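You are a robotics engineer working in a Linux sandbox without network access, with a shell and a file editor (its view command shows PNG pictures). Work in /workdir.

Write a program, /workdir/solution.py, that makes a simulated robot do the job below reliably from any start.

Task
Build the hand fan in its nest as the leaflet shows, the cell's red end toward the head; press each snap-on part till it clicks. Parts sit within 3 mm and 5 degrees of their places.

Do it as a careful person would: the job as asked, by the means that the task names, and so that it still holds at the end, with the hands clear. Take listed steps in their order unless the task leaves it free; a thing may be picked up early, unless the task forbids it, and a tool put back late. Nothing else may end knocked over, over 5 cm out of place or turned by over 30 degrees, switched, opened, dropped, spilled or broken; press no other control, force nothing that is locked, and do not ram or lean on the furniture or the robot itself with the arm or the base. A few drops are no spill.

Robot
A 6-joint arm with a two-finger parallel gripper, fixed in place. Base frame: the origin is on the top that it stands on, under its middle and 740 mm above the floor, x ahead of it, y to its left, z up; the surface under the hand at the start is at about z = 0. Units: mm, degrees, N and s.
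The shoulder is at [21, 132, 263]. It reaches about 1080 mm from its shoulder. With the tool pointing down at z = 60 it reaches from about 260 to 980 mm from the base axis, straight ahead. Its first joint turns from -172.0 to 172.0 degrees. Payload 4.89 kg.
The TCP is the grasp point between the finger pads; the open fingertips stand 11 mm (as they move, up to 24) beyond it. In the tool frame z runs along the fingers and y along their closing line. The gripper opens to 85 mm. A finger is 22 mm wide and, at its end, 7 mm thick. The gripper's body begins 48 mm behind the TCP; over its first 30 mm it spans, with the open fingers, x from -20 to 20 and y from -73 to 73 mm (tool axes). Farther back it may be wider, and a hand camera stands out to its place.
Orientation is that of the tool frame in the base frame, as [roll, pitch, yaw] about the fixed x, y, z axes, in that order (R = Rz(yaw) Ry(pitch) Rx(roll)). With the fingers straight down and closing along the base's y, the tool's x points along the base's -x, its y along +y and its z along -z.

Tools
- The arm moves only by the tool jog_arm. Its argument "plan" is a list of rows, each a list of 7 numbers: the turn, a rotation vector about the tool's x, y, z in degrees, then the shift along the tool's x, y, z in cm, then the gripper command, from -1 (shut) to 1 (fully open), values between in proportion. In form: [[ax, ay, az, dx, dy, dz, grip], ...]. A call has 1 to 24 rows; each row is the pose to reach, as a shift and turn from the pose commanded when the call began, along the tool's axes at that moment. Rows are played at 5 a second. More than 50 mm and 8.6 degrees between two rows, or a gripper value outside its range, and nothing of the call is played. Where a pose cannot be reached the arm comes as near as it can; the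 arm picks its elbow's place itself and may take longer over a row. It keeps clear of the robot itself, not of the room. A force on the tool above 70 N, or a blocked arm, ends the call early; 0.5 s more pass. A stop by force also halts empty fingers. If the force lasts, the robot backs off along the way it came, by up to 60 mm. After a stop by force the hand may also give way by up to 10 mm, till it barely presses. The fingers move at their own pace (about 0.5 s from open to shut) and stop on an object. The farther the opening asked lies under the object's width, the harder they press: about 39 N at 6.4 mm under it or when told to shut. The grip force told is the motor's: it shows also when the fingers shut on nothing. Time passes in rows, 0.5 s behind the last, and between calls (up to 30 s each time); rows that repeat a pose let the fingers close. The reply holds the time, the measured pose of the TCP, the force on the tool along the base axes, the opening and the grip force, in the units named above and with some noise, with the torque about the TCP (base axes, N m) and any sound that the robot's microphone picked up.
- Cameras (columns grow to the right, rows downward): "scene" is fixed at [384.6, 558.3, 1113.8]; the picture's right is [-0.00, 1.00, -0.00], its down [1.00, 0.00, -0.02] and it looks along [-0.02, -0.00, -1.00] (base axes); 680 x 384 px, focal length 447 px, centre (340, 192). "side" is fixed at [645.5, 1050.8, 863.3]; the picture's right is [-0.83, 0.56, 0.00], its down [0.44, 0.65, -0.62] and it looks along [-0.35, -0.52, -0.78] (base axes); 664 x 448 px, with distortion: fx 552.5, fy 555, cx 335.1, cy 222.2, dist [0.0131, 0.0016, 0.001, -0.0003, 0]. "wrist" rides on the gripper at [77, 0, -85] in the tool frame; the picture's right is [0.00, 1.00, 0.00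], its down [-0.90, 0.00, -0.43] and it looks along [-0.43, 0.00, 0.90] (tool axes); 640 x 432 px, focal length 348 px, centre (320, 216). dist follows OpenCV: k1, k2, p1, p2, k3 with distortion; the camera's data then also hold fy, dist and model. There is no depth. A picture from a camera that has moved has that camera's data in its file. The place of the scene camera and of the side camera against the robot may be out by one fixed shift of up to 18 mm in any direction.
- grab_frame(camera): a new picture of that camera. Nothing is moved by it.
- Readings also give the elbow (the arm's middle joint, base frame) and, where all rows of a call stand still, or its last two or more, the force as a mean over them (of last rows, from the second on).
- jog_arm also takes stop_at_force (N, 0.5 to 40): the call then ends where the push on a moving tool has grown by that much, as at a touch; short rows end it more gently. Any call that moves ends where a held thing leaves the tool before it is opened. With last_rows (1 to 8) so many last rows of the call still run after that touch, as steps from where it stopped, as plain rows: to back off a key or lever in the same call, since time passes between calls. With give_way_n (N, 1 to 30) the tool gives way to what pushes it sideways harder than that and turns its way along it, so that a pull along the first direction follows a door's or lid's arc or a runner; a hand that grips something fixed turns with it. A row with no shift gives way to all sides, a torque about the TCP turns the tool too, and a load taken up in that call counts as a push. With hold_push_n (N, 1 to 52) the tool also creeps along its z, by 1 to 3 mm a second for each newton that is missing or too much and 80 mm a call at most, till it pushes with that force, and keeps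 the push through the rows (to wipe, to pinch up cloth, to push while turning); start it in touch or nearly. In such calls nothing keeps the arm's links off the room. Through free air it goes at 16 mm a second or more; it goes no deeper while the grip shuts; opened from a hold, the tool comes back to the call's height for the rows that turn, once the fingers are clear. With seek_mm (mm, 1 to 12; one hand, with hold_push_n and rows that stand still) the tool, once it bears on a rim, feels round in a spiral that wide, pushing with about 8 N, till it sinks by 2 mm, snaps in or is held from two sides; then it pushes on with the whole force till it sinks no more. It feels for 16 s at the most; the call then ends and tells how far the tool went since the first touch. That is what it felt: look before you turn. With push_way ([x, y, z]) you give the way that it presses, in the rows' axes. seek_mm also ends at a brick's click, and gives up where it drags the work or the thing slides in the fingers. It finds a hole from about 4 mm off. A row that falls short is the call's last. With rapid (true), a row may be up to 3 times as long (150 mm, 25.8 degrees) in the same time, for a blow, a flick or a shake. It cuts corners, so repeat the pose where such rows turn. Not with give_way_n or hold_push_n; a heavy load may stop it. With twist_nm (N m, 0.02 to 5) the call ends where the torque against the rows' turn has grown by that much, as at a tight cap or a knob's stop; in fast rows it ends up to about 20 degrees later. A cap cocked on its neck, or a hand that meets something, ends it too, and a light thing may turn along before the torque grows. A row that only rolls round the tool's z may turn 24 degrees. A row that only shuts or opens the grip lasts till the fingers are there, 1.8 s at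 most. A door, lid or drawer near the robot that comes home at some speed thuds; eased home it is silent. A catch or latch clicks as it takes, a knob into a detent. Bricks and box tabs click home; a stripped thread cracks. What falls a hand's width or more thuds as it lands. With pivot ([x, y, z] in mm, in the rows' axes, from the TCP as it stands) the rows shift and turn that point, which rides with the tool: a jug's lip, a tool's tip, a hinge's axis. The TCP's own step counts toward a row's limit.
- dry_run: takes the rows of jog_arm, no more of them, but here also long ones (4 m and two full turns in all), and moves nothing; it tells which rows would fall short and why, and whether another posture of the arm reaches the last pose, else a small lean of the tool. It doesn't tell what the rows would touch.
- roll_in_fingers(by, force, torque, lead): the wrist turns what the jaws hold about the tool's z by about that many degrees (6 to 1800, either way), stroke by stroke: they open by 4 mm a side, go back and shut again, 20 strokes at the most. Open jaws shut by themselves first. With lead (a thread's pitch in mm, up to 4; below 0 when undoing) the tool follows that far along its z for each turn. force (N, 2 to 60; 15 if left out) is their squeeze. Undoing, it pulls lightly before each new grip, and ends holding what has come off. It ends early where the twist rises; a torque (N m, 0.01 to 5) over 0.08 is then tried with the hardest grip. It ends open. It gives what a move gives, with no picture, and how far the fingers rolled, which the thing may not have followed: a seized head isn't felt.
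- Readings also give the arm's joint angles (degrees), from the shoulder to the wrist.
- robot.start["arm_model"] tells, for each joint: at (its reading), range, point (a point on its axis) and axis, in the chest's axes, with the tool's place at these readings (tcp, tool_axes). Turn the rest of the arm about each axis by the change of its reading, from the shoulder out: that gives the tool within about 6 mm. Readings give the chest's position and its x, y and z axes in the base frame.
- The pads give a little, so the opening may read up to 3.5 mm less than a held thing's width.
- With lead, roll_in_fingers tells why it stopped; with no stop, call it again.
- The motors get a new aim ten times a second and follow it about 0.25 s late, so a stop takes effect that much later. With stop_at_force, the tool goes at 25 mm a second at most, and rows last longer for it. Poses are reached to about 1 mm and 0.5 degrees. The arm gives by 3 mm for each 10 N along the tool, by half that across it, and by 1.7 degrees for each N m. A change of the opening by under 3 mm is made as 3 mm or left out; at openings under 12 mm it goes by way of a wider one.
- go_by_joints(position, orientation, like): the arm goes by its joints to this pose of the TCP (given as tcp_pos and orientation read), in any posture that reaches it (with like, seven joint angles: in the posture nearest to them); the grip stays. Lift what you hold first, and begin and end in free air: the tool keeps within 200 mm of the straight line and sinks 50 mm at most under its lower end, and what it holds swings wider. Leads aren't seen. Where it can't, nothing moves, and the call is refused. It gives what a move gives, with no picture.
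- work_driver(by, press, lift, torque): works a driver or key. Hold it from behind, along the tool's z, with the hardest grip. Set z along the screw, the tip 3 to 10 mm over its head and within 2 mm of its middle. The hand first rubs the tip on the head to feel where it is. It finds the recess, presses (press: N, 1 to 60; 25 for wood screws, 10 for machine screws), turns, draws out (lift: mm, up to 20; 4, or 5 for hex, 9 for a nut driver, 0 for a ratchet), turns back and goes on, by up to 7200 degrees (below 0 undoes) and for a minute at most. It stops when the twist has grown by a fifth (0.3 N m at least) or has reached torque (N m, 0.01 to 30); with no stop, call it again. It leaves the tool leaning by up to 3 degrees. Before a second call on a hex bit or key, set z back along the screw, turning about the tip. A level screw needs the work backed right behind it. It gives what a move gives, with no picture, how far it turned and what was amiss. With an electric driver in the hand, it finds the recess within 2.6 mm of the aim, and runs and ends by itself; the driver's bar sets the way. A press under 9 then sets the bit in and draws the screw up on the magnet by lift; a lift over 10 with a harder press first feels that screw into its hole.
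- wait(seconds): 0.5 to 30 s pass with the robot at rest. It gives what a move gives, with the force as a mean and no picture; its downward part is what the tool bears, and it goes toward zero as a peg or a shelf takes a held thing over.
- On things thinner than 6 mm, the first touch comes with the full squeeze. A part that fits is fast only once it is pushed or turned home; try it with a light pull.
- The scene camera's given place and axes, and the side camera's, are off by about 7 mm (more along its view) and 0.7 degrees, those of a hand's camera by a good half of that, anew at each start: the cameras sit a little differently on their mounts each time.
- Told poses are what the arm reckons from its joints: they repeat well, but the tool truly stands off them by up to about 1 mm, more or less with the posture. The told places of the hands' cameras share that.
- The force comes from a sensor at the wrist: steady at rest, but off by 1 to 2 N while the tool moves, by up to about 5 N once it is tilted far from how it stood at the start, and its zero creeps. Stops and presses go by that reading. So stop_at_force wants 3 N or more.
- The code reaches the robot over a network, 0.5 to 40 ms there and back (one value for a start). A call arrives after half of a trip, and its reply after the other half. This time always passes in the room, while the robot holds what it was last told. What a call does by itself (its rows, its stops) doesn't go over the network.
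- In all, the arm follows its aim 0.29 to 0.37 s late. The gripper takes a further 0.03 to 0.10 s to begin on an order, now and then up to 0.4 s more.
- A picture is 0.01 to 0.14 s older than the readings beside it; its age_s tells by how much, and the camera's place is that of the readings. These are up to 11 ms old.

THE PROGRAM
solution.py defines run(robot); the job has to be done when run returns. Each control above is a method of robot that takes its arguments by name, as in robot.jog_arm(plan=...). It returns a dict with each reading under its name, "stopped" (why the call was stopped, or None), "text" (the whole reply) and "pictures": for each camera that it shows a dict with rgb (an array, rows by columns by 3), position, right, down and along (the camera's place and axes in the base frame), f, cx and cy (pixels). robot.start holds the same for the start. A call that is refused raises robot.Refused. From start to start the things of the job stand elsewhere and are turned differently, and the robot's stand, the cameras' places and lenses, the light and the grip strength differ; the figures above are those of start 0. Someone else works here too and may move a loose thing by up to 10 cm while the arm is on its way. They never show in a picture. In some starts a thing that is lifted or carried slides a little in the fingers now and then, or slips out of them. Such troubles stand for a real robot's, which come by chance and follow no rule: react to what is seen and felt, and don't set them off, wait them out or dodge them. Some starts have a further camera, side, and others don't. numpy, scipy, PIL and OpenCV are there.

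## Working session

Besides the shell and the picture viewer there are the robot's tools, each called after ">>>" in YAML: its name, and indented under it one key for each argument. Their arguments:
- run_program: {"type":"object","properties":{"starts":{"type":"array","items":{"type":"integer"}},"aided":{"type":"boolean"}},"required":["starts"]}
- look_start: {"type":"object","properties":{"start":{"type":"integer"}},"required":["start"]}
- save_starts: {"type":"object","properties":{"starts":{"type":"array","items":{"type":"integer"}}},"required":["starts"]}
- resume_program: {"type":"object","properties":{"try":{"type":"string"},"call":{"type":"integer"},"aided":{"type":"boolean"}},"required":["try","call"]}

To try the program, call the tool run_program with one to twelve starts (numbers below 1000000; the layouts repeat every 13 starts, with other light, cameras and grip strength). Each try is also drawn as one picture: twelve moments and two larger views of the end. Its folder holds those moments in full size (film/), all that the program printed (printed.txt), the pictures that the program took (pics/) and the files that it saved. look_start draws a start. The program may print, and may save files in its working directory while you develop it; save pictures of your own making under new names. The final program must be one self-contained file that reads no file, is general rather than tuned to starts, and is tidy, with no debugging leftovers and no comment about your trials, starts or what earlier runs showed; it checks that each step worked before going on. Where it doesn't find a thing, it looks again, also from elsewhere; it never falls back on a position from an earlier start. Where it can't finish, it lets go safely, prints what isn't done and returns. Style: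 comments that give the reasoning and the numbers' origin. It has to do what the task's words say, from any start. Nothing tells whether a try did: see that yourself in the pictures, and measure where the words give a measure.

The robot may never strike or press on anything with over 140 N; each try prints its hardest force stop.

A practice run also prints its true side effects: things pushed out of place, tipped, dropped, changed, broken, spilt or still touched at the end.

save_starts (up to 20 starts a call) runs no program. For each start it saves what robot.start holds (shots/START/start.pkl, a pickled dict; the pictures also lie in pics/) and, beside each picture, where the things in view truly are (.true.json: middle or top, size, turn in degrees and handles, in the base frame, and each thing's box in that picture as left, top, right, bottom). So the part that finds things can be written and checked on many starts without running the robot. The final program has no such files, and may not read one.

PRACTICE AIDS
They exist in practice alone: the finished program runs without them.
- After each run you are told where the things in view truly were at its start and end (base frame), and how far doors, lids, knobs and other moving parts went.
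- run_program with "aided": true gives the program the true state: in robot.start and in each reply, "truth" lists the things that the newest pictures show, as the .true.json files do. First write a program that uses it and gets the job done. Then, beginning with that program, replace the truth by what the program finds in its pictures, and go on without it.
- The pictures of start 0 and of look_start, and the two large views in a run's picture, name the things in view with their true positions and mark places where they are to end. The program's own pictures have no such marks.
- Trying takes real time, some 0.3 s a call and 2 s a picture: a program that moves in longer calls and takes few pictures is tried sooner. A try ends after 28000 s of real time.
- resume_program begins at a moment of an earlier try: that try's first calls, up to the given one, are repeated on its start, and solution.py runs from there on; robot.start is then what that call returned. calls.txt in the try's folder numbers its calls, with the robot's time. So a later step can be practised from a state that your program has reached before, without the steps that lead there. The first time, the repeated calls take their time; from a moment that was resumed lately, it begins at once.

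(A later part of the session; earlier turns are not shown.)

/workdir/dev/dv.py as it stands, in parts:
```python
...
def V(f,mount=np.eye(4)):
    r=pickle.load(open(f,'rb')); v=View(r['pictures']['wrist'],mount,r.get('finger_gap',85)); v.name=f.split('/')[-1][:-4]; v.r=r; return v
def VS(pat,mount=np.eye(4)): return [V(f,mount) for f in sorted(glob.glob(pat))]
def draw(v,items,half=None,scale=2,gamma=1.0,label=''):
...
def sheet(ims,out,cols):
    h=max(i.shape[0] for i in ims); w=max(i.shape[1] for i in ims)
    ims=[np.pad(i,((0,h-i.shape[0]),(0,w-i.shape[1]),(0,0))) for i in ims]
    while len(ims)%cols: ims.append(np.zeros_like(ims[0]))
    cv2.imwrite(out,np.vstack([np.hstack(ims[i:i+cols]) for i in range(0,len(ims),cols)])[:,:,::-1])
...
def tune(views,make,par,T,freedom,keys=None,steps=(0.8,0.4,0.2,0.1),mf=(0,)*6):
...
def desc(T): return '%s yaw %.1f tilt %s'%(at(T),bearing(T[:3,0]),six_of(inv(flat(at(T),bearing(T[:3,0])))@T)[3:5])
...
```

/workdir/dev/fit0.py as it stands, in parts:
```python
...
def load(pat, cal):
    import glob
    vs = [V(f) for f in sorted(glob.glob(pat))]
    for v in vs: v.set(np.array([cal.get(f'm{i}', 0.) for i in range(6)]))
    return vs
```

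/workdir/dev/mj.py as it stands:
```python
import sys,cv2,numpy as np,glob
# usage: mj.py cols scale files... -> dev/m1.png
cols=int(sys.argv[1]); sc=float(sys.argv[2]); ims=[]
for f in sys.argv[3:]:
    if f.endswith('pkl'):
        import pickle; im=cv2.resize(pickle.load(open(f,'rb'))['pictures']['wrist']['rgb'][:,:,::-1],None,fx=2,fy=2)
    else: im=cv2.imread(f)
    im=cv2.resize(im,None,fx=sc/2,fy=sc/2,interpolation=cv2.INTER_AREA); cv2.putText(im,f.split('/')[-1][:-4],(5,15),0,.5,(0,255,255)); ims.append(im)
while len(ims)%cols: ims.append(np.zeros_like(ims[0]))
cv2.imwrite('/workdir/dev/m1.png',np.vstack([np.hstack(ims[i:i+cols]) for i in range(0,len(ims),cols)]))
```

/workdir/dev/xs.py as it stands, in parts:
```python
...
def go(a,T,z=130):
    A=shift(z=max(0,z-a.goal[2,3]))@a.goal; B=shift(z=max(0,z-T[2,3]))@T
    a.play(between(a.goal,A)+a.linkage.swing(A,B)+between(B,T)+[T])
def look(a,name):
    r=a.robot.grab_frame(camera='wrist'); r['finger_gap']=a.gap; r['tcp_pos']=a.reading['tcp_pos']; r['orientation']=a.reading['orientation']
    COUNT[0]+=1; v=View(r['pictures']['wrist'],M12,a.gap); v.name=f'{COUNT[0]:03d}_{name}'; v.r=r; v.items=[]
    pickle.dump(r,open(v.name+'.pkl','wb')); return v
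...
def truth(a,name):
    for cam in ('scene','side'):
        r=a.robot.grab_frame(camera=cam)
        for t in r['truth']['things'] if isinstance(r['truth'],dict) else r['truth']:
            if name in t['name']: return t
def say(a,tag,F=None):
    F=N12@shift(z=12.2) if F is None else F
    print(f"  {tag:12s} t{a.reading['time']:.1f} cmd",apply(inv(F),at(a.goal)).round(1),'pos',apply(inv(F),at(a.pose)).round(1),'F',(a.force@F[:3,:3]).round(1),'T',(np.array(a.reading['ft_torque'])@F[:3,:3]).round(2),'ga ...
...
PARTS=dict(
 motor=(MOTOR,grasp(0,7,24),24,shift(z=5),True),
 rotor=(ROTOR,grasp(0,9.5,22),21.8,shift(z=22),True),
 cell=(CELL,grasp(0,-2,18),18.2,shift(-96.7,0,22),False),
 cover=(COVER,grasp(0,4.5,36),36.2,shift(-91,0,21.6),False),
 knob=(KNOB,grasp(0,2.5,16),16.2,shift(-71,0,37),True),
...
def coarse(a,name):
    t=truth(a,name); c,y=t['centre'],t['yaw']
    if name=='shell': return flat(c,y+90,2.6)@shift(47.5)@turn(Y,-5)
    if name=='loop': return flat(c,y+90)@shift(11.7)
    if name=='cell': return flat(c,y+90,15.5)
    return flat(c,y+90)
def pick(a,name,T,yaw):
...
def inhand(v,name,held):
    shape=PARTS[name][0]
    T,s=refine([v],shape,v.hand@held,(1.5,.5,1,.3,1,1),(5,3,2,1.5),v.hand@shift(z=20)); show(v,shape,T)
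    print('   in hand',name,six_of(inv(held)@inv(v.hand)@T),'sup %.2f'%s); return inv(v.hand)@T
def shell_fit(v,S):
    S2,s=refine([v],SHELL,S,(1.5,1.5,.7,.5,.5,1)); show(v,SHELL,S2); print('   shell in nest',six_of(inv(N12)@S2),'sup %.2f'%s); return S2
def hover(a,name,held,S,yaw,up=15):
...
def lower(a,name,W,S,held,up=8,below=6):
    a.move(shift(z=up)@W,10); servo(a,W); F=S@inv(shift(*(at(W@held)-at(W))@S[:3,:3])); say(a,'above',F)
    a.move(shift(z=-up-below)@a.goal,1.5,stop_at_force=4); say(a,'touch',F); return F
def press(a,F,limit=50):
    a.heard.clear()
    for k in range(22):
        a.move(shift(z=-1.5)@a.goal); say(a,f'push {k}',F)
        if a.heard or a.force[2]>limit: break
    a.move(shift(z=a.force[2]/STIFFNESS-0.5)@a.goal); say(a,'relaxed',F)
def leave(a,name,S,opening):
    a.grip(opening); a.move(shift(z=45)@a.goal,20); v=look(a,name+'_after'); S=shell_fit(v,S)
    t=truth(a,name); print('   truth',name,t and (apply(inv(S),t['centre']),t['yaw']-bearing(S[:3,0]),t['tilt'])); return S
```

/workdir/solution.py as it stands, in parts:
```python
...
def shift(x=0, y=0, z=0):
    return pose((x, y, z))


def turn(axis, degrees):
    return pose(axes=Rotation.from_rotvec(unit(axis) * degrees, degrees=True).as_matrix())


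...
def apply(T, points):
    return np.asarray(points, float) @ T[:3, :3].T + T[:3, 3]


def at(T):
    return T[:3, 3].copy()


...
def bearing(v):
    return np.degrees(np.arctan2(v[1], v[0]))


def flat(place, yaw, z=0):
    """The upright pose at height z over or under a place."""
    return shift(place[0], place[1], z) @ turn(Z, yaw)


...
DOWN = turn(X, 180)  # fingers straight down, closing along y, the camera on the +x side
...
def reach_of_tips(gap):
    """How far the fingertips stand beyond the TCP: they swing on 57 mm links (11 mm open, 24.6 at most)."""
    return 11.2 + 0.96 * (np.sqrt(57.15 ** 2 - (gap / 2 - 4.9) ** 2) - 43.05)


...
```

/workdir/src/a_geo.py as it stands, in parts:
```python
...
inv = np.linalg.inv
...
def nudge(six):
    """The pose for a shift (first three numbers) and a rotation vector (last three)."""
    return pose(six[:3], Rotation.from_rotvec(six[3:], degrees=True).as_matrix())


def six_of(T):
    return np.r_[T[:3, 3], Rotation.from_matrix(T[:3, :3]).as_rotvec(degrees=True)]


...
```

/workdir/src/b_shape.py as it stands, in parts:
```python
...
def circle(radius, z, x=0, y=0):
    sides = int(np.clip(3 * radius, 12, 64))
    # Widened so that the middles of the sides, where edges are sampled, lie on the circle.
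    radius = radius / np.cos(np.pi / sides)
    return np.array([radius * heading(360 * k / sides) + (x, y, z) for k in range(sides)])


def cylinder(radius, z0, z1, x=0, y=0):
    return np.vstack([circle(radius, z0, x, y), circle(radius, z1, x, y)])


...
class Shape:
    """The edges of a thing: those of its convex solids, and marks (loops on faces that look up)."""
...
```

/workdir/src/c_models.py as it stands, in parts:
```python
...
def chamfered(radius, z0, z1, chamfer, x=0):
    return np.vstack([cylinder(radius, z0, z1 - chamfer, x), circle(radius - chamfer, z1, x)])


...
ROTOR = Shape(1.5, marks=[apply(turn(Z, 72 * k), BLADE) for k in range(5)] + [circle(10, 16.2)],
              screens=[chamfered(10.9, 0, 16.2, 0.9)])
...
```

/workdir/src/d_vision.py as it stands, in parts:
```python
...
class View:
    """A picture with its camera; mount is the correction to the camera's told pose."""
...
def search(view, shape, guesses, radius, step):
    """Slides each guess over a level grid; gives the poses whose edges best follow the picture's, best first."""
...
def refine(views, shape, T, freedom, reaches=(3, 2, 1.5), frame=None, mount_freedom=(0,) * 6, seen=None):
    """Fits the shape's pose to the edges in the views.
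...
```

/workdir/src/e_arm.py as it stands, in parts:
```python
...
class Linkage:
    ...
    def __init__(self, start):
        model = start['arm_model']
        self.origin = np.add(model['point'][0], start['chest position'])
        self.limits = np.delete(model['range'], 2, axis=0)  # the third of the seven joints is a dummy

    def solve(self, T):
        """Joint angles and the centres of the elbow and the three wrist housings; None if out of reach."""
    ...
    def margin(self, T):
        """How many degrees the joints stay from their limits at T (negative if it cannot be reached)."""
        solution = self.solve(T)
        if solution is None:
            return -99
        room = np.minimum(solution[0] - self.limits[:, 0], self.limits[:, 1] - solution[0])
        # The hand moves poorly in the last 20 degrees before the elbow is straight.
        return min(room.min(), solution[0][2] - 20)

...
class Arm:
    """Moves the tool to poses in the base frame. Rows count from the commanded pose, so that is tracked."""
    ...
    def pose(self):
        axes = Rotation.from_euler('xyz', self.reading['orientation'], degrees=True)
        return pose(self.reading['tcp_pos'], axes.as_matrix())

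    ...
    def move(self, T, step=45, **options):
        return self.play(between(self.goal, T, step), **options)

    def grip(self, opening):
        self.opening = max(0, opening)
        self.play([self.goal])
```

```bash
cd /workdir && python3 - <<'E'
s=open('src/e_arm.py').read()
s=s.replace("""  # the third of the seven joints is a dummy
""","""  # the third of the seven joints is a dummy
        self.limits[2] = 20, 156  # a straighter elbow moves the hand poorly; a sharper one meets the robot's body
""").replace("""        # The hand moves poorly in the last 20 degrees before the elbow is straight.
        return min(room.min(), solution[0][2] - 20)""","""        return room.min()""")
open('src/e_arm.py','w').write(s)
s=open('dev/xs.py').read()
s=s.replace("(1.5,.5,1,.3,1,1),(5,3,2,1.5)","(1.5,.5,.3,.3,.5,1),(5,3,2,1.5)")
open('dev/xs.py','w').write(s)
E
cat > dev/e8.py <<'E'
def fetch(a,name,T,g_of,w,D):
    r=bearing(at(T)-[60,0,0])
    for lean in range(0,50,2):
        G=g_of(r,lean)
        if a.linkage.margin(G)>1: break
    print('lean',lean,at(G)); a.opening=w+18
    go(a,shift(z=40)@G); look(a,name+'_tilt'); a.move(G,10); say(a,'at',T); a.grip(w-10); say(a,'closed',T); look(a,name+'_tilt')
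    a.move(shift(z=20)@G); look(a,name+'_tilt')
    D=D@G
    a.move(shift(z=20)@D); a.move(shift(z=4)@D);a.move(shift(z=-2)@D,2,stop_at_force=3); say(a,'set',T); a.grip(w+18); a.move(shift(z=50)@a.goal)
def run(robot):
    a=Arm(robot); S=N12@shift(z=12.2)
    T=coarse(a,'rotor')
    fetch(a,'rotor',T,lambda r,lean: flat(at(T),r,0)@shift(z=9)@turn(Y,lean)@shift(-5,0,reach_of_tips(22)+1)@DOWN,22,shift(130,60,0))
    name='rotor'; held=pick(a,name,coarse(a,name),180)
    W,S,held=hover(a,name,held,S,180,22); F=lower(a,name,W,S,held,12); press(a,F); S=leave(a,name,S,PARTS[name][2]+12)
E
cat src/[a-e]_*.py dev/xs.py dev/e8.py > solution.py
```

```text
(no output)
```

>>> resume_program:
  try: "runs/010_start12"
  call: 48
  aided: true

```text
start 12: the program crashed; ended at 105 s after 48 calls; force stops 0; side effects: none; picture: runs/012_start12/film.png
truly, at the start (base frame, mm): rear shell middle [378.0, -368.0, 18.0], turned -74.0 degrees; circuit board middle [753.0, -229.0, 3.0], turned 160.0 degrees; fan motor middle [405.0, 45.0, 12.0], turned 123.0 degrees; small rotor middle [254.0, 110.0, 8.0], turned 128.0 degrees; battery cell middle [657.0, -352.0, 15.0], turned -32.0 degrees; handle cover middle [573.0, -470.0, 10.0], turned -18.0 degrees; speed knob middle [878.0, -423.0, 5.0], turned -33.0 degrees; tail loop middle [207.0, -65.0, 12.0], turned -151.0 degrees; front guard middle [787.0, -516.0, 6.0], turned -164.0 degrees; hub cap middle [497.0, -528.0, 5.0], turned -147.0 degrees; hand fan leaflet middle [796.0, -23.0, 133.0], turned -47.0 degrees; shell rest middle [446.0, -91.0, 8.0], turned -45.0 degrees
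truly, at the end (base frame, mm): rear shell middle [589.0, -189.0, 33.0], turned -45.0 degrees; circuit board middle [753.0, -229.0, 3.0], turned 160.0 degrees; fan motor middle [622.0, -155.0, 29.0], turned 167.0 degrees; small rotor middle [622.0, -156.0, 43.0], turned 169.0 degrees; battery cell middle [657.0, -352.0, 15.0], turned -32.0 degrees; handle cover middle [573.0, -470.0, 10.0], turned -18.0 degrees; speed knob middle [878.0, -423.0, 5.0], turned -33.0 degrees; tail loop middle [207.0, -65.0, 12.0], turned -151.0 degrees; front guard middle [787.0, -516.0, 6.0], turned -164.0 degrees; hub cap middle [497.0, -528.0, 5.0], turned -147.0 degrees; cell holder middle [638.0, -340.0, 7.0], turned -32.0 degrees; shell rest middle [446.0, -91.0, 8.0], turned -45.0 degrees; hand fan leaflet middle [796.0, -23.0, 133.0], turned -47.0 degrees
3.6 14.5] T [ 0.13 -0.01  0.02] gap 21.6 53.2 
  push 4       t92.9 cmd [-0.4 -0.7 21.8] pos [-0.4 -1.2 28.9] F [-4.5  4.1 19.3] T [0.13 0.06 0.02] gap 21.6 52.6 
  push 5       t93.8 cmd [-0.4 -0.7 20.3] pos [-0.5 -1.2 28.9] F [-3.3  5.6 22. ] T [ 0.22 -0.05  0.01] gap 21.6 53.2 
  push 6       t94.6 cmd [-0.4 -0.7 18.8] pos [-0.4 -1.2 28.9] F [-5.2  6.1 26.9] T [0.21 0.11 0.01] gap 21.6 53.1 
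  push 7       t95.5 cmd [-0.4 -0.7 17.3] pos [-0.5 -1.2 28.8] F [-3.8  7.5 29.4] T [0.32 0.04 0.02] gap 21.6 52.3 
  push 8       t96.3 cmd [-0.4 -0.7 15.8] pos [-0.4 -1.2 28.8] F [-6.2  8.2 34.3] T [0.3  0.08 0.01] gap 21.6 52.4 
  push 9       t97.2 cmd [-0.4 -0.7 14.3] pos [-0.6 -1.4 28.5] F [-4.6  9.7 37. ] T [0.4  0.04 0.02] gap 21.6 53.0 
  push 10      t98.0 cmd [-0.4 -0.7 12.8] pos [ 1.  -1.6 28.1] F [-1.9  8.8 39.2] T [ 0.3   0.01 -0.02] gap 21.6 52.7 
  push 11      t98.9 cmd [-0.4 -0.7 11.3] pos [ 1.7 -1.6 27.2] F [ 1.4  7.2 40. ] T [ 0.29 -0.05 -0.02] gap 21.6 52.6 
  push 12      t99.7 cmd [-0.4 -0.7  9.8] pos [ 2.5 -1.4 26.6] F [ 3.8  8.7 42.4] T [ 0.35 -0.1  -0.02] gap 21.6 53.1 
  push 13      t100.6 cmd [-0.4 -0.7  8.3] pos [ 2.7 -1.4 26.4] F [ 3.   9.7 45.1] T [ 0.36 -0.13 -0.03] gap 21.6 53.2 
  push 14      t101.4 cmd [-0.4 -0.7  6.8] pos [ 2.9 -1.5 26.2] F [ 2.8 10.7 49.9] T [ 0.43 -0.09 -0.03] gap 21.6 52.4 
  push 15      t102.3 cmd [-0.4 -0.7  5.3] pos [ 2.7 -1.6 26. ] F [ 2.2 11.5 52.4] T [ 0.42 -0.07 -0.03] gap 21.6 53.0 
  relaxed      t103.1 cmd [-0.4 -0.7 20.5] pos [ 0.5 -1.4 24.2] F [-0.   1.8 12.8] T [ 0.06 -0.27  0.01] gap 21.6 53.1 
Traceback (most recent call last):
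  File "solution.py", line 581, in run
    W,S,held=hover(a,name,held,S,180,22); F=lower(a,name,W,S,held,12); press(a,F); S=leave(a,name,S,PARTS[name][2]+12)
                                                                                     ~~~~~^^^^^^^^^^^^^^^^^^^^^^^^^^^^
  File "solution.py", line 564, in leave
    a.grip(opening); a.move(shift(z=45)@a.goal,20); v=look(a,name+'_after'); S=shell_fit(v,S)
    ~~~~~~^^^^^^^^^
  File "solution.py", line 470, in grip
    self.play([self.goal])
    ~~~~~~~~~^^^^^^^^^^^^^
  File "solution.py", line 459, in play
    raise Trouble('the arm fell short of a pose')
<run_path>.Trouble: the arm fell short of a pose
```

```bash
cd /workdir && cat runs/012_start12/printed.txt | head -40; ls runs/012_start12; python3 dev/mj.py 3 0.8 runs/012_start12/00[123]*.pkl runs/012_start12/*.jpg
```

```text
lean 20 [257.48 111.97  34.6 ]
  at           t61.1 cmd [-3.3  0.6 34.6] pos [-2.6  0.6 34.7] F [1.  0.8 1.5] T [-0.06  0.21 -0.07] gap 40.0 0.1 
  closed       t62.4 cmd [-3.3  0.6 34.6] pos [-2.7  0.6 35.1] F [1.  0.4 2.1] T [-0.02  0.26 -0.05] gap 21.6 43.3 
  set          t67.0 cmd [-143.3   33.3   34.6] pos [-143.7   33.4   34.6] F [0.5 0.2 1.8] T [ 0.01  0.14 -0.03] gap 21.6 43.3 
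rotor on table [385.02 171.99   1.99] yaw -91.9 tilt [0. 0.] sup 0.96
  at grasp     t77.4 cmd [ 0.   0.  33.9] pos [ 0.  -0.5 33.6] F [ 0.9 -0.6  1.7] T [0.07 0.13 0.02] gap 44.5 0.0 
  closed       t78.4 cmd [ 0.   0.  33.9] pos [-0.1 -0.5 33.8] F [ 0.7 -0.5  1.6] T [0.03 0.1  0.02] gap 21.6 52.8 
   in hand rotor [-0.09  0.11  0.11  0.05  0.04 -0.18] sup 0.85
   in hand rotor [-0.05 -0.02  0.06 -0.05  0.01  0.28] sup 0.86
   shell in nest [-0.2   0.18 12.48  0.06 -0.11  0.13] sup 0.84
  above        t87.2 cmd [-0.4 -0.7 32. ] pos [ 0.2 -0.6 32.2] F [-1.3  0.3  0.8] T [-0.04 -0.19  0.01] gap 21.6 52.7 
  touch        t88.7 cmd [-0.4 -0.7 29.3] pos [-0.1 -0.9 29.3] F [-1.3  0.1  2.1] T [-0.02 -0.11  0.02] gap 21.6 52.8 
  push 0       t89.5 cmd [-0.4 -0.7 27.8] pos [-0.1 -0.9 29.3] F [-1.2  0.6  4.5] T [ 0.04 -0.08  0.01] gap 21.6 53.0 
  push 1       t90.3 cmd [-0.4 -0.7 26.3] pos [-0.2 -1.1 29.1] F [-2.   1.4  9.3] T [ 0.12 -0.04  0.02] gap 21.6 53.6 
  push 2       t91.2 cmd [-0.4 -0.7 24.8] pos [-0.4 -1.1 28.9] F [-2.4  2.6 11.6] T [ 0.08 -0.04  0.02] gap 21.6 52.6 
  push 3       t92.1 cmd [-0.4 -0.7 23.3] pos [-0.5 -1.2 28.9] F [-2.   3.6 14.5] T [ 0.13 -0.01  0.02] gap 21.6 53.2 
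  push 4       t92.9 cmd [-0.4 -0.7 21.8] pos [-0.4 -1.2 28.9] F [-4.5  4.1 19.3] T [0.13 0.06 0.02] gap 21.6 52.6 
  push 5       t93.8 cmd [-0.4 -0.7 20.3] pos [-0.5 -1.2 28.9] F [-3.3  5.6 22. ] T [ 0.22 -0.05  0.01] gap 21.6 53.2 
  push 6       t94.6 cmd [-0.4 -0.7 18.8] pos [-0.4 -1.2 28.9] F [-5.2  6.1 26.9] T [0.21 0.11 0.01] gap 21.6 53.1 
  push 7       t95.5 cmd [-0.4 -0.7 17.3] pos [-0.5 -1.2 28.8] F [-3.8  7.5 29.4] T [0.32 0.04 0.02] gap 21.6 52.3 
  push 8       t96.3 cmd [-0.4 -0.7 15.8] pos [-0.4 -1.2 28.8] F [-6.2  8.2 34.3] T [0.3  0.08 0.01] gap 21.6 52.4 
  push 9       t97.2 cmd [-0.4 -0.7 14.3] pos [-0.6 -1.4 28.5] F [-4.6  9.7 37. ] T [0.4  0.04 0.02] gap 21.6 53.0 
  push 10      t98.0 cmd [-0.4 -0.7 12.8] pos [ 1.  -1.6 28.1] F [-1.9  8.8 39.2] T [ 0.3   0.01 -0.02] gap 21.6 52.7 
  push 11      t98.9 cmd [-0.4 -0.7 11.3] pos [ 1.7 -1.6 27.2] F [ 1.4  7.2 40. ] T [ 0.29 -0.05 -0.02] gap 21.6 52.6 
  push 12      t99.7 cmd [-0.4 -0.7  9.8] pos [ 2.5 -1.4 26.6] F [ 3.8  8.7 42.4] T [ 0.35 -0.1  -0.02] gap 21.6 53.1 
  push 13      t100.6 cmd [-0.4 -0.7  8.3] pos [ 2.7 -1.4 26.4] F [ 3.   9.7 45.1] T [ 0.36 -0.13 -0.03] gap 21.6 53.2 
  push 14      t101.4 cmd [-0.4 -0.7  6.8] pos [ 2.9 -1.5 26.2] F [ 2.8 10.7 49.9] T [ 0.43 -0.09 -0.03] gap 21.6 52.4 
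  push 15      t102.3 cmd [-0.4 -0.7  5.3] pos [ 2.7 -1.6 26. ] F [ 2.2 11.5 52.4] T [ 0.42 -0.07 -0.03] gap 21.6 53.0 
  relaxed      t103.1 cmd [-0.4 -0.7 20.5] pos [ 0.5 -1.4 24.2] F [-0.   1.8 12.8] T [ 0.06 -0.27  0.01] gap 21.6 53.1 
Traceback (most recent call last):
  File "solution.py", line 581, in run
    W,S,held=hover(a,name,held,S,180,22); F=lower(a,name,W,S,held,12); press(a,F); S=leave(a,name,S,PARTS[name][2]+12)
                                                                                     ~~~~~^^^^^^^^^^^^^^^^^^^^^^^^^^^^
  File "solution.py", line 564, in leave
    a.grip(opening); a.move(shift(z=45)@a.goal,20); v=look(a,name+'_after'); S=shell_fit(v,S)
    ~~~~~~^^^^^^^^^
001_rotor_tilt.pkl
002_rotor_tilt.pkl
003_rotor_tilt.pkl
004_rotor_before.jpg
004_rotor_before.pkl
005_rotor_lifted.jpg
005_rotor_lifted.pkl
006_rotor_hover.jpg
006_rotor_hover.pkl
calls.txt
film
film.png
pics
printed.txt
solution.py
```

View /workdir/dev/m1.png

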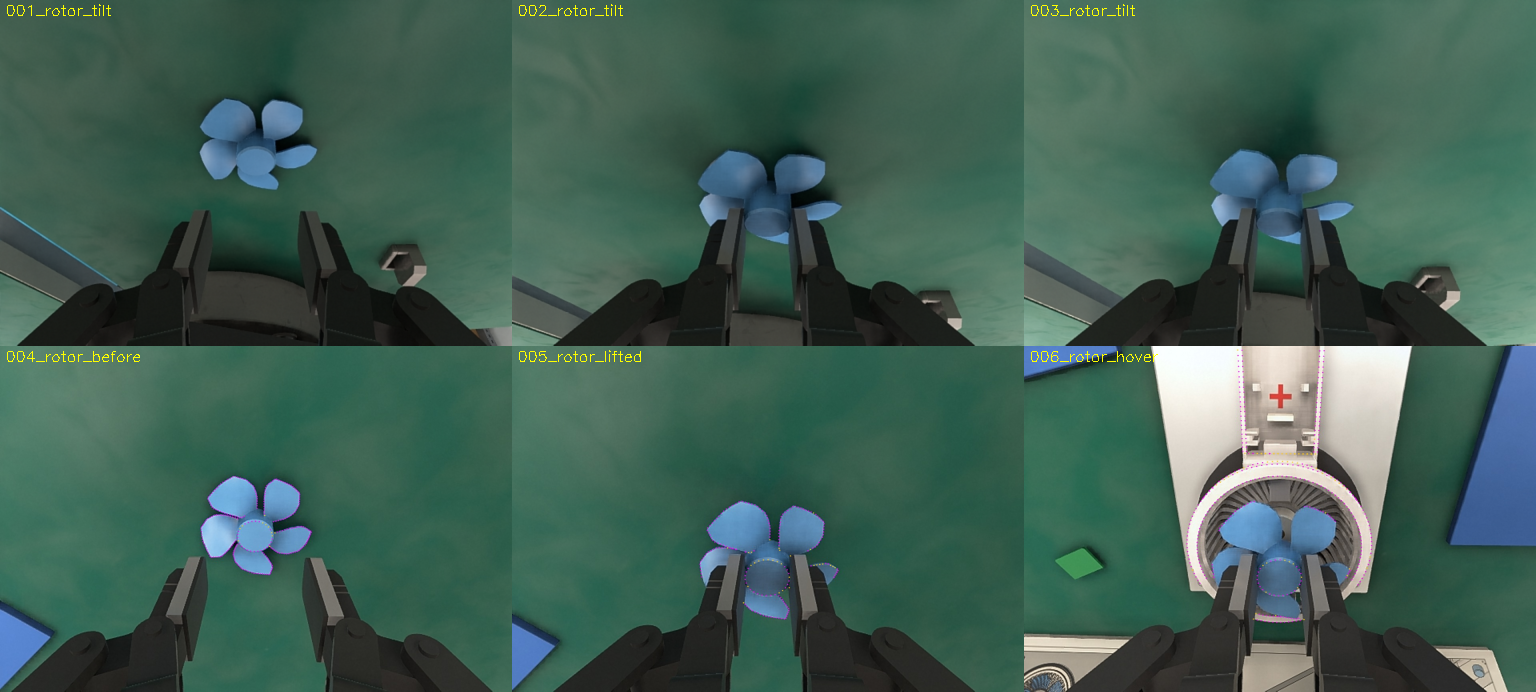

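```bash
cd /workdir/dev && cat > t9.py <<'E'
from dv import *
for f in sorted(glob.glob('../runs/01[012]_start12/*.pkl')):
    v=V(f); r=v.r
    P=pose(r['tcp_pos'],Rotation.from_euler('xyz',r['orientation'],degrees=True).as_matrix())
    print(f[8:40].ljust(34),six_of(inv(P)@v.hand), 'base',at(v.hand)-at(P), r['pictures']['wrist'].get('age_s'))
print({k:(v if k!='pictures' else {a:b for a,b in v['wrist'].items() if a!='rgb'}) for k,v in r.items() if k!='truth'})
for s in range(13):
    st=pickle.load(open(f'../shots/{s}/start.pkl','rb')); v=View(st['pictures']['wrist'])
    P=pose(st['tcp_pos'],Rotation.from_euler('xyz',st['orientation'],degrees=True).as_matrix()); print(s,six_of(inv(P)@v.hand))
E
python3 t9.py
```

```text
010_start12/001_shell_before.pkl   [ 0.13 -0.77  0.1   0.08  0.    0.07] base [-0.09  0.78 -0.09] 0.085
010_start12/002_shell_lifted.pkl   [ 0.03 -0.88 -0.04  0.12 -0.   -0.02] base [-0.22  0.86  0.04] 0.109
010_start12/003_shell_hover.pkl    [ 0.52 -0.43  0.07  0.03  0.02  0.01] base [ 0.06  0.67 -0.06] 0.099
010_start12/004_shell_after.pkl    [ 0.56 -0.76 -0.32  0.07  0.05 -0.  ] base [-0.15  0.93  0.33] 0.109
010_start12/005_motor_before.pkl   [-0.46  0.71 -0.26 -0.07 -0.04  0.02] base [0.46 0.71 0.26] 0.109
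010_start12/006_motor_lifted.pkl   [-0.18  0.5   0.02 -0.07  0.02  0.03] base [ 0.18  0.5  -0.02] 0.085
010_start12/007_motor_hover.pkl    [-0.59  0.2  -0.34 -0.1  -0.1  -0.02] base [0.28 0.56 0.33] 0.088
010_start12/008_motor_after.pkl    [-0.85  0.36 -0.15 -0.06 -0.04 -0.01] base [0.36 0.86 0.12] 0.095
010_start12/009_rotor_tilt.pkl     [ 0.22 -0.53 -0.28  0.04  0.04 -0.03] base [-0.02  0.59  0.22] 0.084
011_start12/001_sh_270_b.pkl       [-0.85 -0.67  0.24  0.01 -0.06 -0.05] base [-0.14  1.1   0.14] 0.099
011_start12/002_sh_270_a.pkl       [-0.74 -0.65 -0.51  0.05 -0.03  0.05] base [-0.06  0.98  0.51] 0.091
011_start12/003_sh_180_d.pkl       [-1.18  0.6   0.26 -0.   -0.07  0.04] base [0.41 1.26 0.26] 0.108
011_start12/004_sh_180_b.pkl       [-1.05  0.58  0.15 -0.03 -0.05 -0.02] base [0.3  1.13 0.31] 0.089
011_start12/005_sh_180_c.pkl       [-0.86  0.5  -0.32 -0.03 -0.11  0.01] base [0.25 0.96 0.32] 0.093
011_start12/006_sh_180_a.pkl       [-0.68  0.74 -0.05 -0.05 -0.13  0.01] base [-0.05  1.01  0.04] 0.097
011_start12/007_sh_90_c.pkl        [ 0.23  0.66 -0.09 -0.12  0.05 -0.  ] base [0.3  0.63 0.09] 0.081
011_start12/008_sh_90_d.pkl        [ 0.15  0.78 -0.17 -0.09 -0.    0.03] base [0.4  0.7  0.09] 0.096
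011_start12/009_sh_90_a.pkl        [ 0.21  0.54 -0.23 -0.14  0.    0.05] base [0.23 0.54 0.23] 0.11
011_start12/010_sh_90_b.pkl        [ 0.43  0.48 -0.26 -0.08  0.02  0.02] base [-0.01  0.69  0.05] 0.081
011_start12/011_sh_0_c.pkl         [ 0.38 -0.72  0.22  0.05  0.11 -0.04] base [-0.24  0.78 -0.22] 0.099
011_start12/012_sh_0_a.pkl         [ 0.41 -0.62 -0.02  0.05  0.09  0.04] base [-0.15  0.73  0.02] 0.08
011_start12/013_sh_0_d.pkl         [ 0.29 -0.45 -0.01  0.05  0.07 -0.  ] base [-0.13  0.51 -0.12] 0.094
011_start12/014_sh_0_b.pkl         [-0.31 -0.64 -0.15  0.05  0.08 -0.02] base [-0.61  0.29  0.27] 0.085
012_start12/001_rotor_tilt.pkl     [ 0.18 -0.68  0.16  0.04  0.03 -0.02] base [-0.23  0.65 -0.22] 0.093
012_start12/002_rotor_tilt.pkl     [ 0.03 -0.55 -0.    0.    0.08 -0.05] base [-0.25  0.49 -0.  ] 0.082
012_start12/003_rotor_tilt.pkl     [-0.02 -0.83 -0.06  0.04  0.04 -0.04] base [-0.41  0.72  0.07] 0.094
012_start12/004_rotor_before.pkl   [ 0.09  0.73 -0.1  -0.05 -0.    0.06] base [-0.1   0.73  0.1 ] 0.11
012_start12/005_rotor_lifted.pkl   [-0.26  0.93 -0.17 -0.05 -0.07  0.06] base [0.26 0.93 0.17] 0.082
012_start12/006_rotor_hover.pkl    [-0.8   0.73 -0.32 -0.06 -0.11  0.04] base [0.04 1.08 0.32] 0.107
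{'stopped': None, 'text': 'taken', 'taken': '', 'pictures': {'position': array([ 568.9, -207.5,  174.8]), 'right': array([-0.71,  0.71, -0.  ]), 'down': array([0.64, 0.64, 0.43]), 'along': array([ 0.3,  0.3, -0.9]), 'f': 347.6, 'cx': 320.0, 'cy': 216.0, 'age_s': 0.107}, 'finger_gap': 21.6, 'tcp_pos': [623.3, -154.1, 89.5], 'orientation': [-179.9, -0.1, -134.9]}
0 [-0.88 -0.11  0.02  0.02  0.02  0.04]
1 [ 0.57  0.09 -0.24 -0.08  0.05  0.01]
2 [-0.28  0.51  0.12 -0.13 -0.06  0.01]
3 [ 0.37  0.52 -0.44 -0.03  0.05 -0.09]
4 [ 0.06  0.46 -0.22  0.06  0.01  0.07]
5 [ 0.33 -0.28  0.23 -0.03  0.02  0.02]
6 [-0.5   0.5  -0.11  0.1  -0.03 -0.11]
7 [ 0.21  0.04  0.21 -0.12  0.01  0.03]
8 [-0.31 -0.51 -0.3   0.01 -0.07 -0.08]
9 [ 0.4  -0.2  -0.1  -0.13  0.   -0.01]
10 [ 0.05 -0.03  0.06 -0.02 -0.1   0.09]
11 [ 0.32 -0.07 -0.19  0.14  0.01  0.04]
12 [-0.35  1.02 -0.25 -0.08 -0.06 -0.  ]
```

```bash
cd /workdir && cat runs/012_start12/calls.txt | sed -n 70,84p; cat >> dev/xs.py <<'E'
def seek(a,F,mm=3,push=35,n=10):
    a.heard.clear()
    r=a.robot.jog_arm(plan=[[0,0,0,0,0,0,a.opening/42.5-1]]*n,hold_push_n=push,seek_mm=mm); a.reading=r
    print(r['text'][:700].replace('\n',' | ')); say(a,'seek',F); return r
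E
cat > dev/e9.py <<'E'
def run(robot):
    a=Arm(robot); S=N12@shift(z=12.2); a.opening=10
    F=S@inv(shift(0,0,-33.9)); say(a,'start',F)
    a.move(shift(z=-10)@a.goal,1.5,stop_at_force=4); say(a,'touch',F)
    seek(a,F)
    a.goal=a.pose
    r=robot.jog_arm(plan=[[0,0,0,0,0,0,a.opening/42.5-1]]*2); a.reading=r; say(a,'still',F)
    r=robot.jog_arm(plan=[[0,0,0,0,0,-1.0,a.opening/42.5-1]]*2); a.reading=r; say(a,'up10',F)
    a.goal=a.pose
    a.grip(34); say(a,'open',F); a.move(shift(z=45)@a.goal,20); v=look(a,'after'); S=shell_fit(v,S)
    t=truth(a,'rotor'); print('   truth',t and (apply(inv(S),t['centre']),t['yaw']-bearing(S[:3,0]),t['tilt']))
E
cat src/[a-e]_*.py dev/xs.py dev/e9.py > solution.py
```

```text
70 79.7 s jog_arm
71 79.7 s grab_frame
72 83.4 s jog_arm
73 83.5 s grab_frame
74 84.6 s jog_arm
75 85.5 s jog_arm
76 86.3 s jog_arm
77 87.2 s jog_arm
78 88.7 s jog_arm
79 89.5 s jog_arm
80 90.3 s jog_arm
81 91.2 s jog_arm
82 92.1 s jog_arm
83 92.9 s jog_arm
84 93.8 s jog_arm
```

>>> resume_program:
  try: "runs/012_start12"
  call: 77
  aided: true

```text
start 12: the program ran to its end; ended at 97 s after 8 calls; force stops 0; side effects: none; picture: runs/013_start12/film.png
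truly, at the start (base frame, mm): rear shell middle [378.0, -368.0, 18.0], turned -74.0 degrees; circuit board middle [753.0, -229.0, 3.0], turned 160.0 degrees; fan motor middle [405.0, 45.0, 12.0], turned 123.0 degrees; small rotor middle [254.0, 110.0, 8.0], turned 128.0 degrees; battery cell middle [657.0, -352.0, 15.0], turned -32.0 degrees; handle cover middle [573.0, -470.0, 10.0], turned -18.0 degrees; speed knob middle [878.0, -423.0, 5.0], turned -33.0 degrees; tail loop middle [207.0, -65.0, 12.0], turned -151.0 degrees; front guard middle [787.0, -516.0, 6.0], turned -164.0 degrees; hub cap middle [497.0, -528.0, 5.0], turned -147.0 degrees; hand fan leaflet middle [796.0, -23.0, 133.0], turned -47.0 degrees; shell rest middle [446.0, -91.0, 8.0], turned -45.0 degrees
truly, at the end (base frame, mm): rear shell middle [589.0, -189.0, 33.0], turned -45.0 degrees; circuit board middle [753.0, -229.0, 3.0], turned 160.0 degrees; fan motor middle [622.0, -155.0, 29.0], turned 167.0 degrees; small rotor middle [622.0, -156.0, 41.0], turned 173.0 degrees; battery cell middle [657.0, -352.0, 15.0], turned -32.0 degrees; handle cover middle [573.0, -470.0, 10.0], turned -18.0 degrees; speed knob middle [878.0, -423.0, 5.0], turned -33.0 degrees; tail loop middle [207.0, -65.0, 12.0], turned -151.0 degrees; front guard middle [787.0, -516.0, 6.0], turned -164.0 degrees; hub cap middle [497.0, -528.0, 5.0], turned -147.0 degrees; hand fan leaflet middle [796.0, -23.0, 133.0], turned -47.0 degrees; cell holder middle [638.0, -340.0, 7.0], turned -32.0 degrees; shell rest middle [446.0, -91.0, 8.0], turned -45.0 degrees
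  start        t87.2 cmd [-0.4 -0.9 32.6] pos [-0.4 -0.9 32.6] F [-1.3  0.3  0.8] T [-0.03 -0.19  0.01] gap 21.6 52.6 
  touch        t88.6 cmd [-0.4 -0.9 29.3] pos [-0.4 -0.8 29.3] F [-0.9 -0.1  1.7] T [ 0.05 -0.09  0.02] gap 21.6 52.6 
time: 92.5 | tcp_pos: [621.5, -156.0, 68.9] | orientation: [179.9, 0.1, -134.9] | wrist_force: [0.0, -0.6, 3.3] | mean force: [-2.56, -0.37, 10.16] | ft_torque: [0.03, -0.01, 0.02] | finger_gap: 21.6 | grip_force: 52.7 | joint angles: [-28.9, 32.5, 0.0, 110.0, 142.3, 89.8, -74.0] | elbow: [262.9, -103.9, 622.1] | joints allow a turn about the tool's z of: [250.0, -100.0] | the tool went since the first touch: [-1.4, -0.7, -6.4] | chest position: [0.0, -0.1, 263.1] | chest axes: [[1.0, 0.0, 0.0], [0.0, 1.0, 0.0], [0.0, 0.0, 1.0]] | heard: snap | stopped in row 10: it sank and bears again, or is held from two sides; the commanded pose is now the measured one
  seek         t92.5 cmd [-0.4 -0.9 29.3] pos [-2.  -0.6 22.8] F [-2.1  1.5 10.2] T [ 0.01 -0.03  0.02] gap 21.6 52.7 snap
  still        t93.6 cmd [-2.  -0.6 22.8] pos [-2.  -0.6 22.8] F [-0.4 -0.3  2.2] T [ 0.05 -0.04  0.02] gap 21.6 52.6 
  up10         t94.6 cmd [-2.  -0.6 22.8] pos [-2.  -0.9 32.3] F [0.4 0.8 0. ] T [-0.1   0.07 -0.01] gap 21.6 52.7 
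  open         t95.7 cmd [-2.  -0.9 32.3] pos [-2.  -0.9 32.3] F [0.2 0.6 0.3] T [-0.09  0.05 -0.01] gap 34.4 0.0 
   shell in nest [-0.26  0.21 12.27  0.07 -0.15 -0.17] sup 0.85
   truth (array([-1.36, -1.17, 28.74]), np.float64(128.30077294911965), 0)
```

```bash
cd /workdir/dev && for d in 005_start6 005_start12 006_start12 006_start4 009_start12; do echo $d: $(ls ../runs/$d | grep pkl | sed 's/.pkl//' | tr '\n' ' '); done; cat t6.py; cat t8.py; cat e5.py
```

```text
005_start6: board_0_a board_0_b board_180_a board_180_b board_270_a board_270_b board_90_a board_90_b guard_0_a guard_180_a guard_180_b guard_270_a guard_270_b guard_90_a knob_0_a knob_180_a knob_180_b knob_270_a knob_270_b knob_90_a rotor_0_a rotor_0_b rotor_180_a rotor_180_b rotor_270_a rotor_270_b rotor_90_a rotor_90_b
005_start12: cap_0_a cap_0_b cap_180_a cap_180_b cap_270_a cap_270_b cap_90_a cap_90_b cover_0_a cover_0_b cover_180_a cover_180_b cover_270_a cover_270_b cover_90_a cover_90_b holder_180_a holder_180_b holder_270_a holder_270_b holder_90_a holder_90_b motor_0_a motor_0_b motor_180_a motor_270_a motor_270_b motor_90_a motor_90_b nest_180_a nest_270_a nest_90_a shellh_180_a shellh_180_b shellh_270_a shellh_270_b shellh_90_a shellh_90_b shellt_0_a shellt_0_b shellt_180_a shellt_180_b shellt_270_a shellt_270_b shellt_90_a shellt_90_b
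006_start12: fing_0 fing_12 fing_24 fing_40 fing_60 fing_85 nest_0 nest_1 nest_10 nest_11 nest_12 nest_13 nest_14 nest_15 nest_16 nest_17 nest_18 nest_19 nest_2 nest_20 nest_3 nest_4 nest_5 nest_6 nest_7 nest_8 nest_9
006_start4: tail_0_a tail_0_b tail_180_a tail_180_b tail_270_a tail_270_b tail_90_a tail_90_b
009_start12: board_0_a board_180_a board_180_b board_270_a board_270_b board_90_a board_90_b guard_0_a guard_180_b guard_270_a guard_90_b knob_0_a knob_180_b knob_90_b nest_0_a nest_0_b nest_180_a nest_180_b nest_90_a nest_90_b rotor_0_b rotor_90_b
from dv import *
D='/workdir/runs/009_start12/'
m=nudge(np.array([.15,-1.4,.22,0,.04,-.41]))
vs=VS(D+'guard_*.pkl',m)
def guard(R=40,z0=0,h=3,ri=36,rh=16,rb=11.5,H=13,ch=.8,zh=3):
    return Shape(2,[cylinder(R,z0,h),chamfered(rb,zh,H,ch)],[circle(ri,h),circle(rh,zh),circle(rb-ch,H)])
par=dict(R=40,z0=.5,h=4.5,ri=36.5,rh=15.3,rb=11.9,H=13,ch=.8,zh=4)
T=search(vs[0],guard(**par),[flat((787,-516),0)],5,.5)[0]
par,T=tune(vs,guard,par,T,(3,3,0,0,0,0))
A=[draw(v,[(guard(**par),T)],150,1.3) for v in vs]
vs=VS(D+'knob_*.pkl',m)
def knob(r=7.8,h=10): return Shape(1,[cylinder(r,0,h)])
T=search(vs[0],knob(),[flat((878,-423),0)],5,.5)[0]
par,T=tune(vs,knob,dict(r=7.8,h=10),T,(3,3,0,0,0,0))
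vs=VS(D+'board_*.pkl',m)
def board(w=13,h=20,t=.8,ch=1.2):
    prof=[(w-ch,0),(w,ch),(w,h)]
    return Shape(1.0,[np.array([(x,s*y,z) for x in(-t,t) for s in (1,-1) for y,z in prof])])
T=flat((753,-229),160+270,5)@turn(Y,5)@turn(Z,180)@turn(Y,-90)@shift(z=-10)
T=search(vs[0],board(),[T],5,.5)[0]
par,T=tune(vs,board,dict(w=13,h=20,t=.8,ch=1.2),T,(2,5,5,5,3,1),steps=(.4,.2,.1)); print(T, apply(T,[0,0,10]))
A+=[draw(v,[(board(**par),T)],75,2.6) for v in vs[:4]]
# mount of start 6 from the guard and board
v6=VS('/workdir/runs/005_start6/board_*.pkl')
B=flat((419,398),79+270,apply(T,[0,0,10])[2])@turn(Y,5)@turn(Z,180)@turn(Y,-90)@shift(z=-10)
B,m6=calib(v6,board(**par),B,(0.01,5,5,5,3,1)); pickle.dump(m6,open('m6.pkl','wb'))
vs=VS('/workdir/runs/005_start6/rotor_*.pkl',m6)
par={f'{c}{i}':float(BLADE[i,j]) for i in range(len(BLADE)) for j,c in enumerate('xyz')}; par.update(r=10.9,h=16,ch=.9)
def rotor(r,h,ch,**b):
    B=np.array([[b[f'{c}{i}'] for c in 'xyz'] for i in range(len(BLADE))])
    return Shape(1.5,[chamfered(r,11,h,ch)],[apply(turn(Z,72*k),B) for k in range(5)]+[circle(r-ch,h)],[cylinder(r,0,11)])
T=flat((437.8,320.6),0)
par,T=tune(vs,rotor,par,T,(3,3,0,0,0,3),steps=(1.2,.6,.3))
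A+=[draw(v,[(rotor(**par),T)],150,1.3) for v in vs[:4]]
print([[par[f'{c}{i}'] for c in 'xyz'] for i in range(len(BLADE))])
sheet(A,'m1.png',4)
from dv import *
m=nudge(np.array([.15,-1.4,.22,0,.04,-.41])); N12=flat((622.5,-154.1),44.87)
vs=VS('/workdir/runs/011_start12/*sh_*.pkl',m)
T=flat((622.33,-154.29),45.04,12.2)
ims=[]
for i in (0,1,3,5,8,9):
    v=vs[i]; u=v.project(apply(T,[0,0,40])); 
    im=cv2.getRectSubPix(v.rgb,(270,270),(float(round(u[0]))-.5,float(round(u[1]))-.5)); im=cv2.resize(im.astype(np.uint8),None,fx=2,fy=2,interpolation=cv2.INTER_CUBIC); ims.append(im)
sheet(ims,'m1.png',3)
def run(robot):
    a=Arm(robot); L=a.linkage
    N=flat((622.6,-154),44.83)
    def free(T):
        P=apply(inv(N),np.vstack([apply(T,[[0,0,24],[0,73,-48],[0,-73,-48],[110,0,-85]]),L.solve(T)[1]]))
        return not np.any((P[:,0]-0.7*P[:,2]>70)&(np.abs(P[:,1]+45)<260)&(P[:,2]<330))
    for name,c,h in (('rotor',(254,110),8),('board',(753,-229),4),('guard',(787,-516),6),('knob',(878,-423),5),('nest',(570,-207),12)):
        C=[]
        for y in range(0,360,90):
            for tag,lean,d in (('a',0,150),('b',30,140)) if name!='nest' else (('a',0,200),('b',22,200)):
                R=turn(Z,y+(45 if name=='nest' else 10))@turn(Y,lean)@DOWN
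                T=pose(np.array([*c,h])-apply(R@CAMERA,[0,-0.1*d,d]))@R
                if L.margin(T)>4 and L.margin(shift(z=130-T[2,3])@T)>2 and free(T): C.append((L.solve(T)[0][5],f'{name}_{y}_{tag}',T))
        for _,n,T in sorted(C,key=lambda c:c[0]):
            try: go(a,T); shot(a,n); print(n,at(T).round(),apart(T,a.pose))
            except Trouble as e: print(n,e)
```

```bash
cd /workdir/dev && cat > t10.py <<'E'
from dv import *
m6=pickle.load(open('m6.pkl','rb')); print(six_of(m6))
vs=VS('/workdir/runs/005_start6/rotor_*.pkl',m6)
T=flat((437.8,320.6),0)
T=search(vs[0],ROTOR,[T@turn(Z,a) for a in range(0,72,4)],4,.5)[0]
T,s=refine(vs,ROTOR,T,(3,3,3,0,0,3)); print(desc(T),s)
for v in vs: 
    T1,s=refine([v],ROTOR,T,(3,3,3,0,0,3)); print(v.name,six_of(inv(T)@T1),s)
T=flat(at(T),bearing(T[:3,0]))
B0=np.array([(-2,11.3,8.2),(-5,14.8,8.2),(-8,18.5,8.2),(-10.7,22,8.2),(-12.4,25.6,8.2),(-12.4,29.3,8.2),(-11,32.3,8.2),(-6,34,6.5),(0,34.3,4.5),(7.6,33,1.8),(10.5,30.5,1.8),(12.2,27.4,1.8),(13.6,21.3,1.8),(11.4,14.8,1.8),(7,8.4,1.6)])+[0,0,1.5]
par={f'{c}{i}':float(B0[i,j]) for i in range(len(B0)) for j,c in enumerate('xyz')}; par.update(r=10.9,h=16,ch=.9)
def rotor(r,h,ch,**b):
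    B=np.array([[b[f'{c}{i}'] for c in 'xyz'] for i in range(len(B0))])
    return Shape(1.5,[chamfered(r,11,h,ch)],[apply(turn(Z,72*k),B) for k in range(5)]+[circle(r-ch,h)],[cylinder(r,0,11)])
par,T=tune(vs,rotor,par,T,(3,3,0,0,0,3),steps=(.6,.3))
print([[round(par[f'{c}{i}'],1) for c in 'xyz'] for i in range(len(B0))])
S=rotor(**par)
for v in vs: 
    T1,s=refine([v],S,T,(3,3,3,0,0,3)); print(v.name,six_of(inv(T)@T1),s)
A=[draw(v,[(S,T)],120,1.6) for v in vs]
m=nudge(np.array([.15,-1.4,.22,0,.04,-.41]))
v=V('/workdir/runs/012_start12/004_rotor_before.pkl',m)
T1,s=refine([v],S,flat((385,172),-91.9),(3,3,3,0,0,3)); print(desc(T1),s)
sheet(A,'m1.png',4)
E
time python3 t10.py
```

```text
[-3.79 -0.02 -0.46 -0.35 -0.22  0.04]
[437.79 320.52   1.01] yaw -1.3 tilt [0. 0.] 0.7920077034183919
rotor_0_a [ 0.13 -0.09  0.58  0.    0.    0.22] 0.922509225092251
rotor_0_b [1.76 0.11 0.97 0.   0.   0.16] 0.8063241106719368
rotor_180_a [-0.14  0.01  0.35  0.    0.    0.21] 0.9188191881918819
rotor_180_b [-1.53  0.26  1.05  0.    0.    0.28] 0.8930041152263375
rotor_270_a [ 0.04 -0.18  0.52  0.    0.    0.22] 0.9227941176470589
rotor_270_b [ 0.05 -1.64  0.79  0.    0.    0.31] 0.8709677419354839
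rotor_90_a [-0.01  0.23  0.54  0.    0.    0.19] 0.922509225092251
rotor_90_b [-0.29  1.81  1.06  0.    0.    0.22] 0.8373983739837398
{'x0': -2.3, 'y0': 10.7, 'z0': 8.8, 'x1': -4.7, 'y1': 14.8, 'z1': 9.1, 'x2': -8.0, 'y2': 18.5, 'z2': 8.8, 'x3': -10.7, 'y3': 22.0, 'z3': 9.1, 'x4': -11.8, 'y4': 24.1, 'z4': 8.8, 'x5': -12.4, 'y5': 27.8, 'z5': 9.1, 'x6': -11.3, 'y6': 32.3, 'z6': 9.1, 'x7': -6.9, 'y7': 33.4, 'z7': 7.7, 'x8': 0.0, 'y8': 34.3, 'z8': 5.4, 'x9': 7.6, 'y9': 33.0, 'z9': 3.3, 'x10': 10.2, 'y10': 29.9, 'z10': 2.4, 'x11': 12.2, 'y11': 27.7, 'z11': 2.7, 'x12': 13.6, 'y12': 20.7, 'z12': 2.7, 'x13': 11.4, 'y13': 14.8, 'z13': 2.7, 'x14': 7.0, 'y14': 8.4, 'z14': 2.2, 'r': 10.9, 'h': 17.5, 'ch': 0.9} pose [437.79 320.52   0.     0.     0.    -1.39] support 0.84 cost 0.822
[[-2.3, 10.7, 8.8], [-4.7, 14.8, 9.1], [-8.0, 18.5, 8.8], [-10.7, 22.0, 9.1], [-11.8, 24.1, 8.8], [-12.4, 27.8, 9.1], [-11.3, 32.3, 9.1], [-6.9, 33.4, 7.7], [0.0, 34.3, 5.4], [7.6, 33.0, 3.3], [10.2, 29.9, 2.4], [12.2, 27.7, 2.7], [13.6, 20.7, 2.7], [11.4, 14.8, 2.7], [7.0, 8.4, 2.2]]
rotor_0_a [-0.02 -0.13 -0.01  0.    0.   -0.  ] 0.9281045751633987
rotor_0_b [0.95 0.08 0.47 0.   0.   0.06] 0.7708333333333334
rotor_180_a [ 0.02  0.05 -0.22  0.    0.    0.01] 0.9248366013071896
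rotor_180_b [-0.58  0.32  0.53  0.    0.    0.04] 0.8478260869565217
rotor_270_a [ 0.01 -0.04 -0.06  0.    0.    0.02] 0.934640522875817
rotor_270_b [ 0.03 -0.55  0.12  0.    0.    0.08] 0.8380281690140845
rotor_90_a [ 0.04  0.08 -0.03  0.    0.   -0.  ] 0.9245901639344263
rotor_90_b [-0.2   0.77  0.46  0.    0.   -0.07] 0.7943262411347518
[385.39 171.97   0.31] yaw -92.1 tilt [0. 0.] 0.9207920792079208
real	0m16.808s
user	0m16.444s
sys	0m0.241s
```

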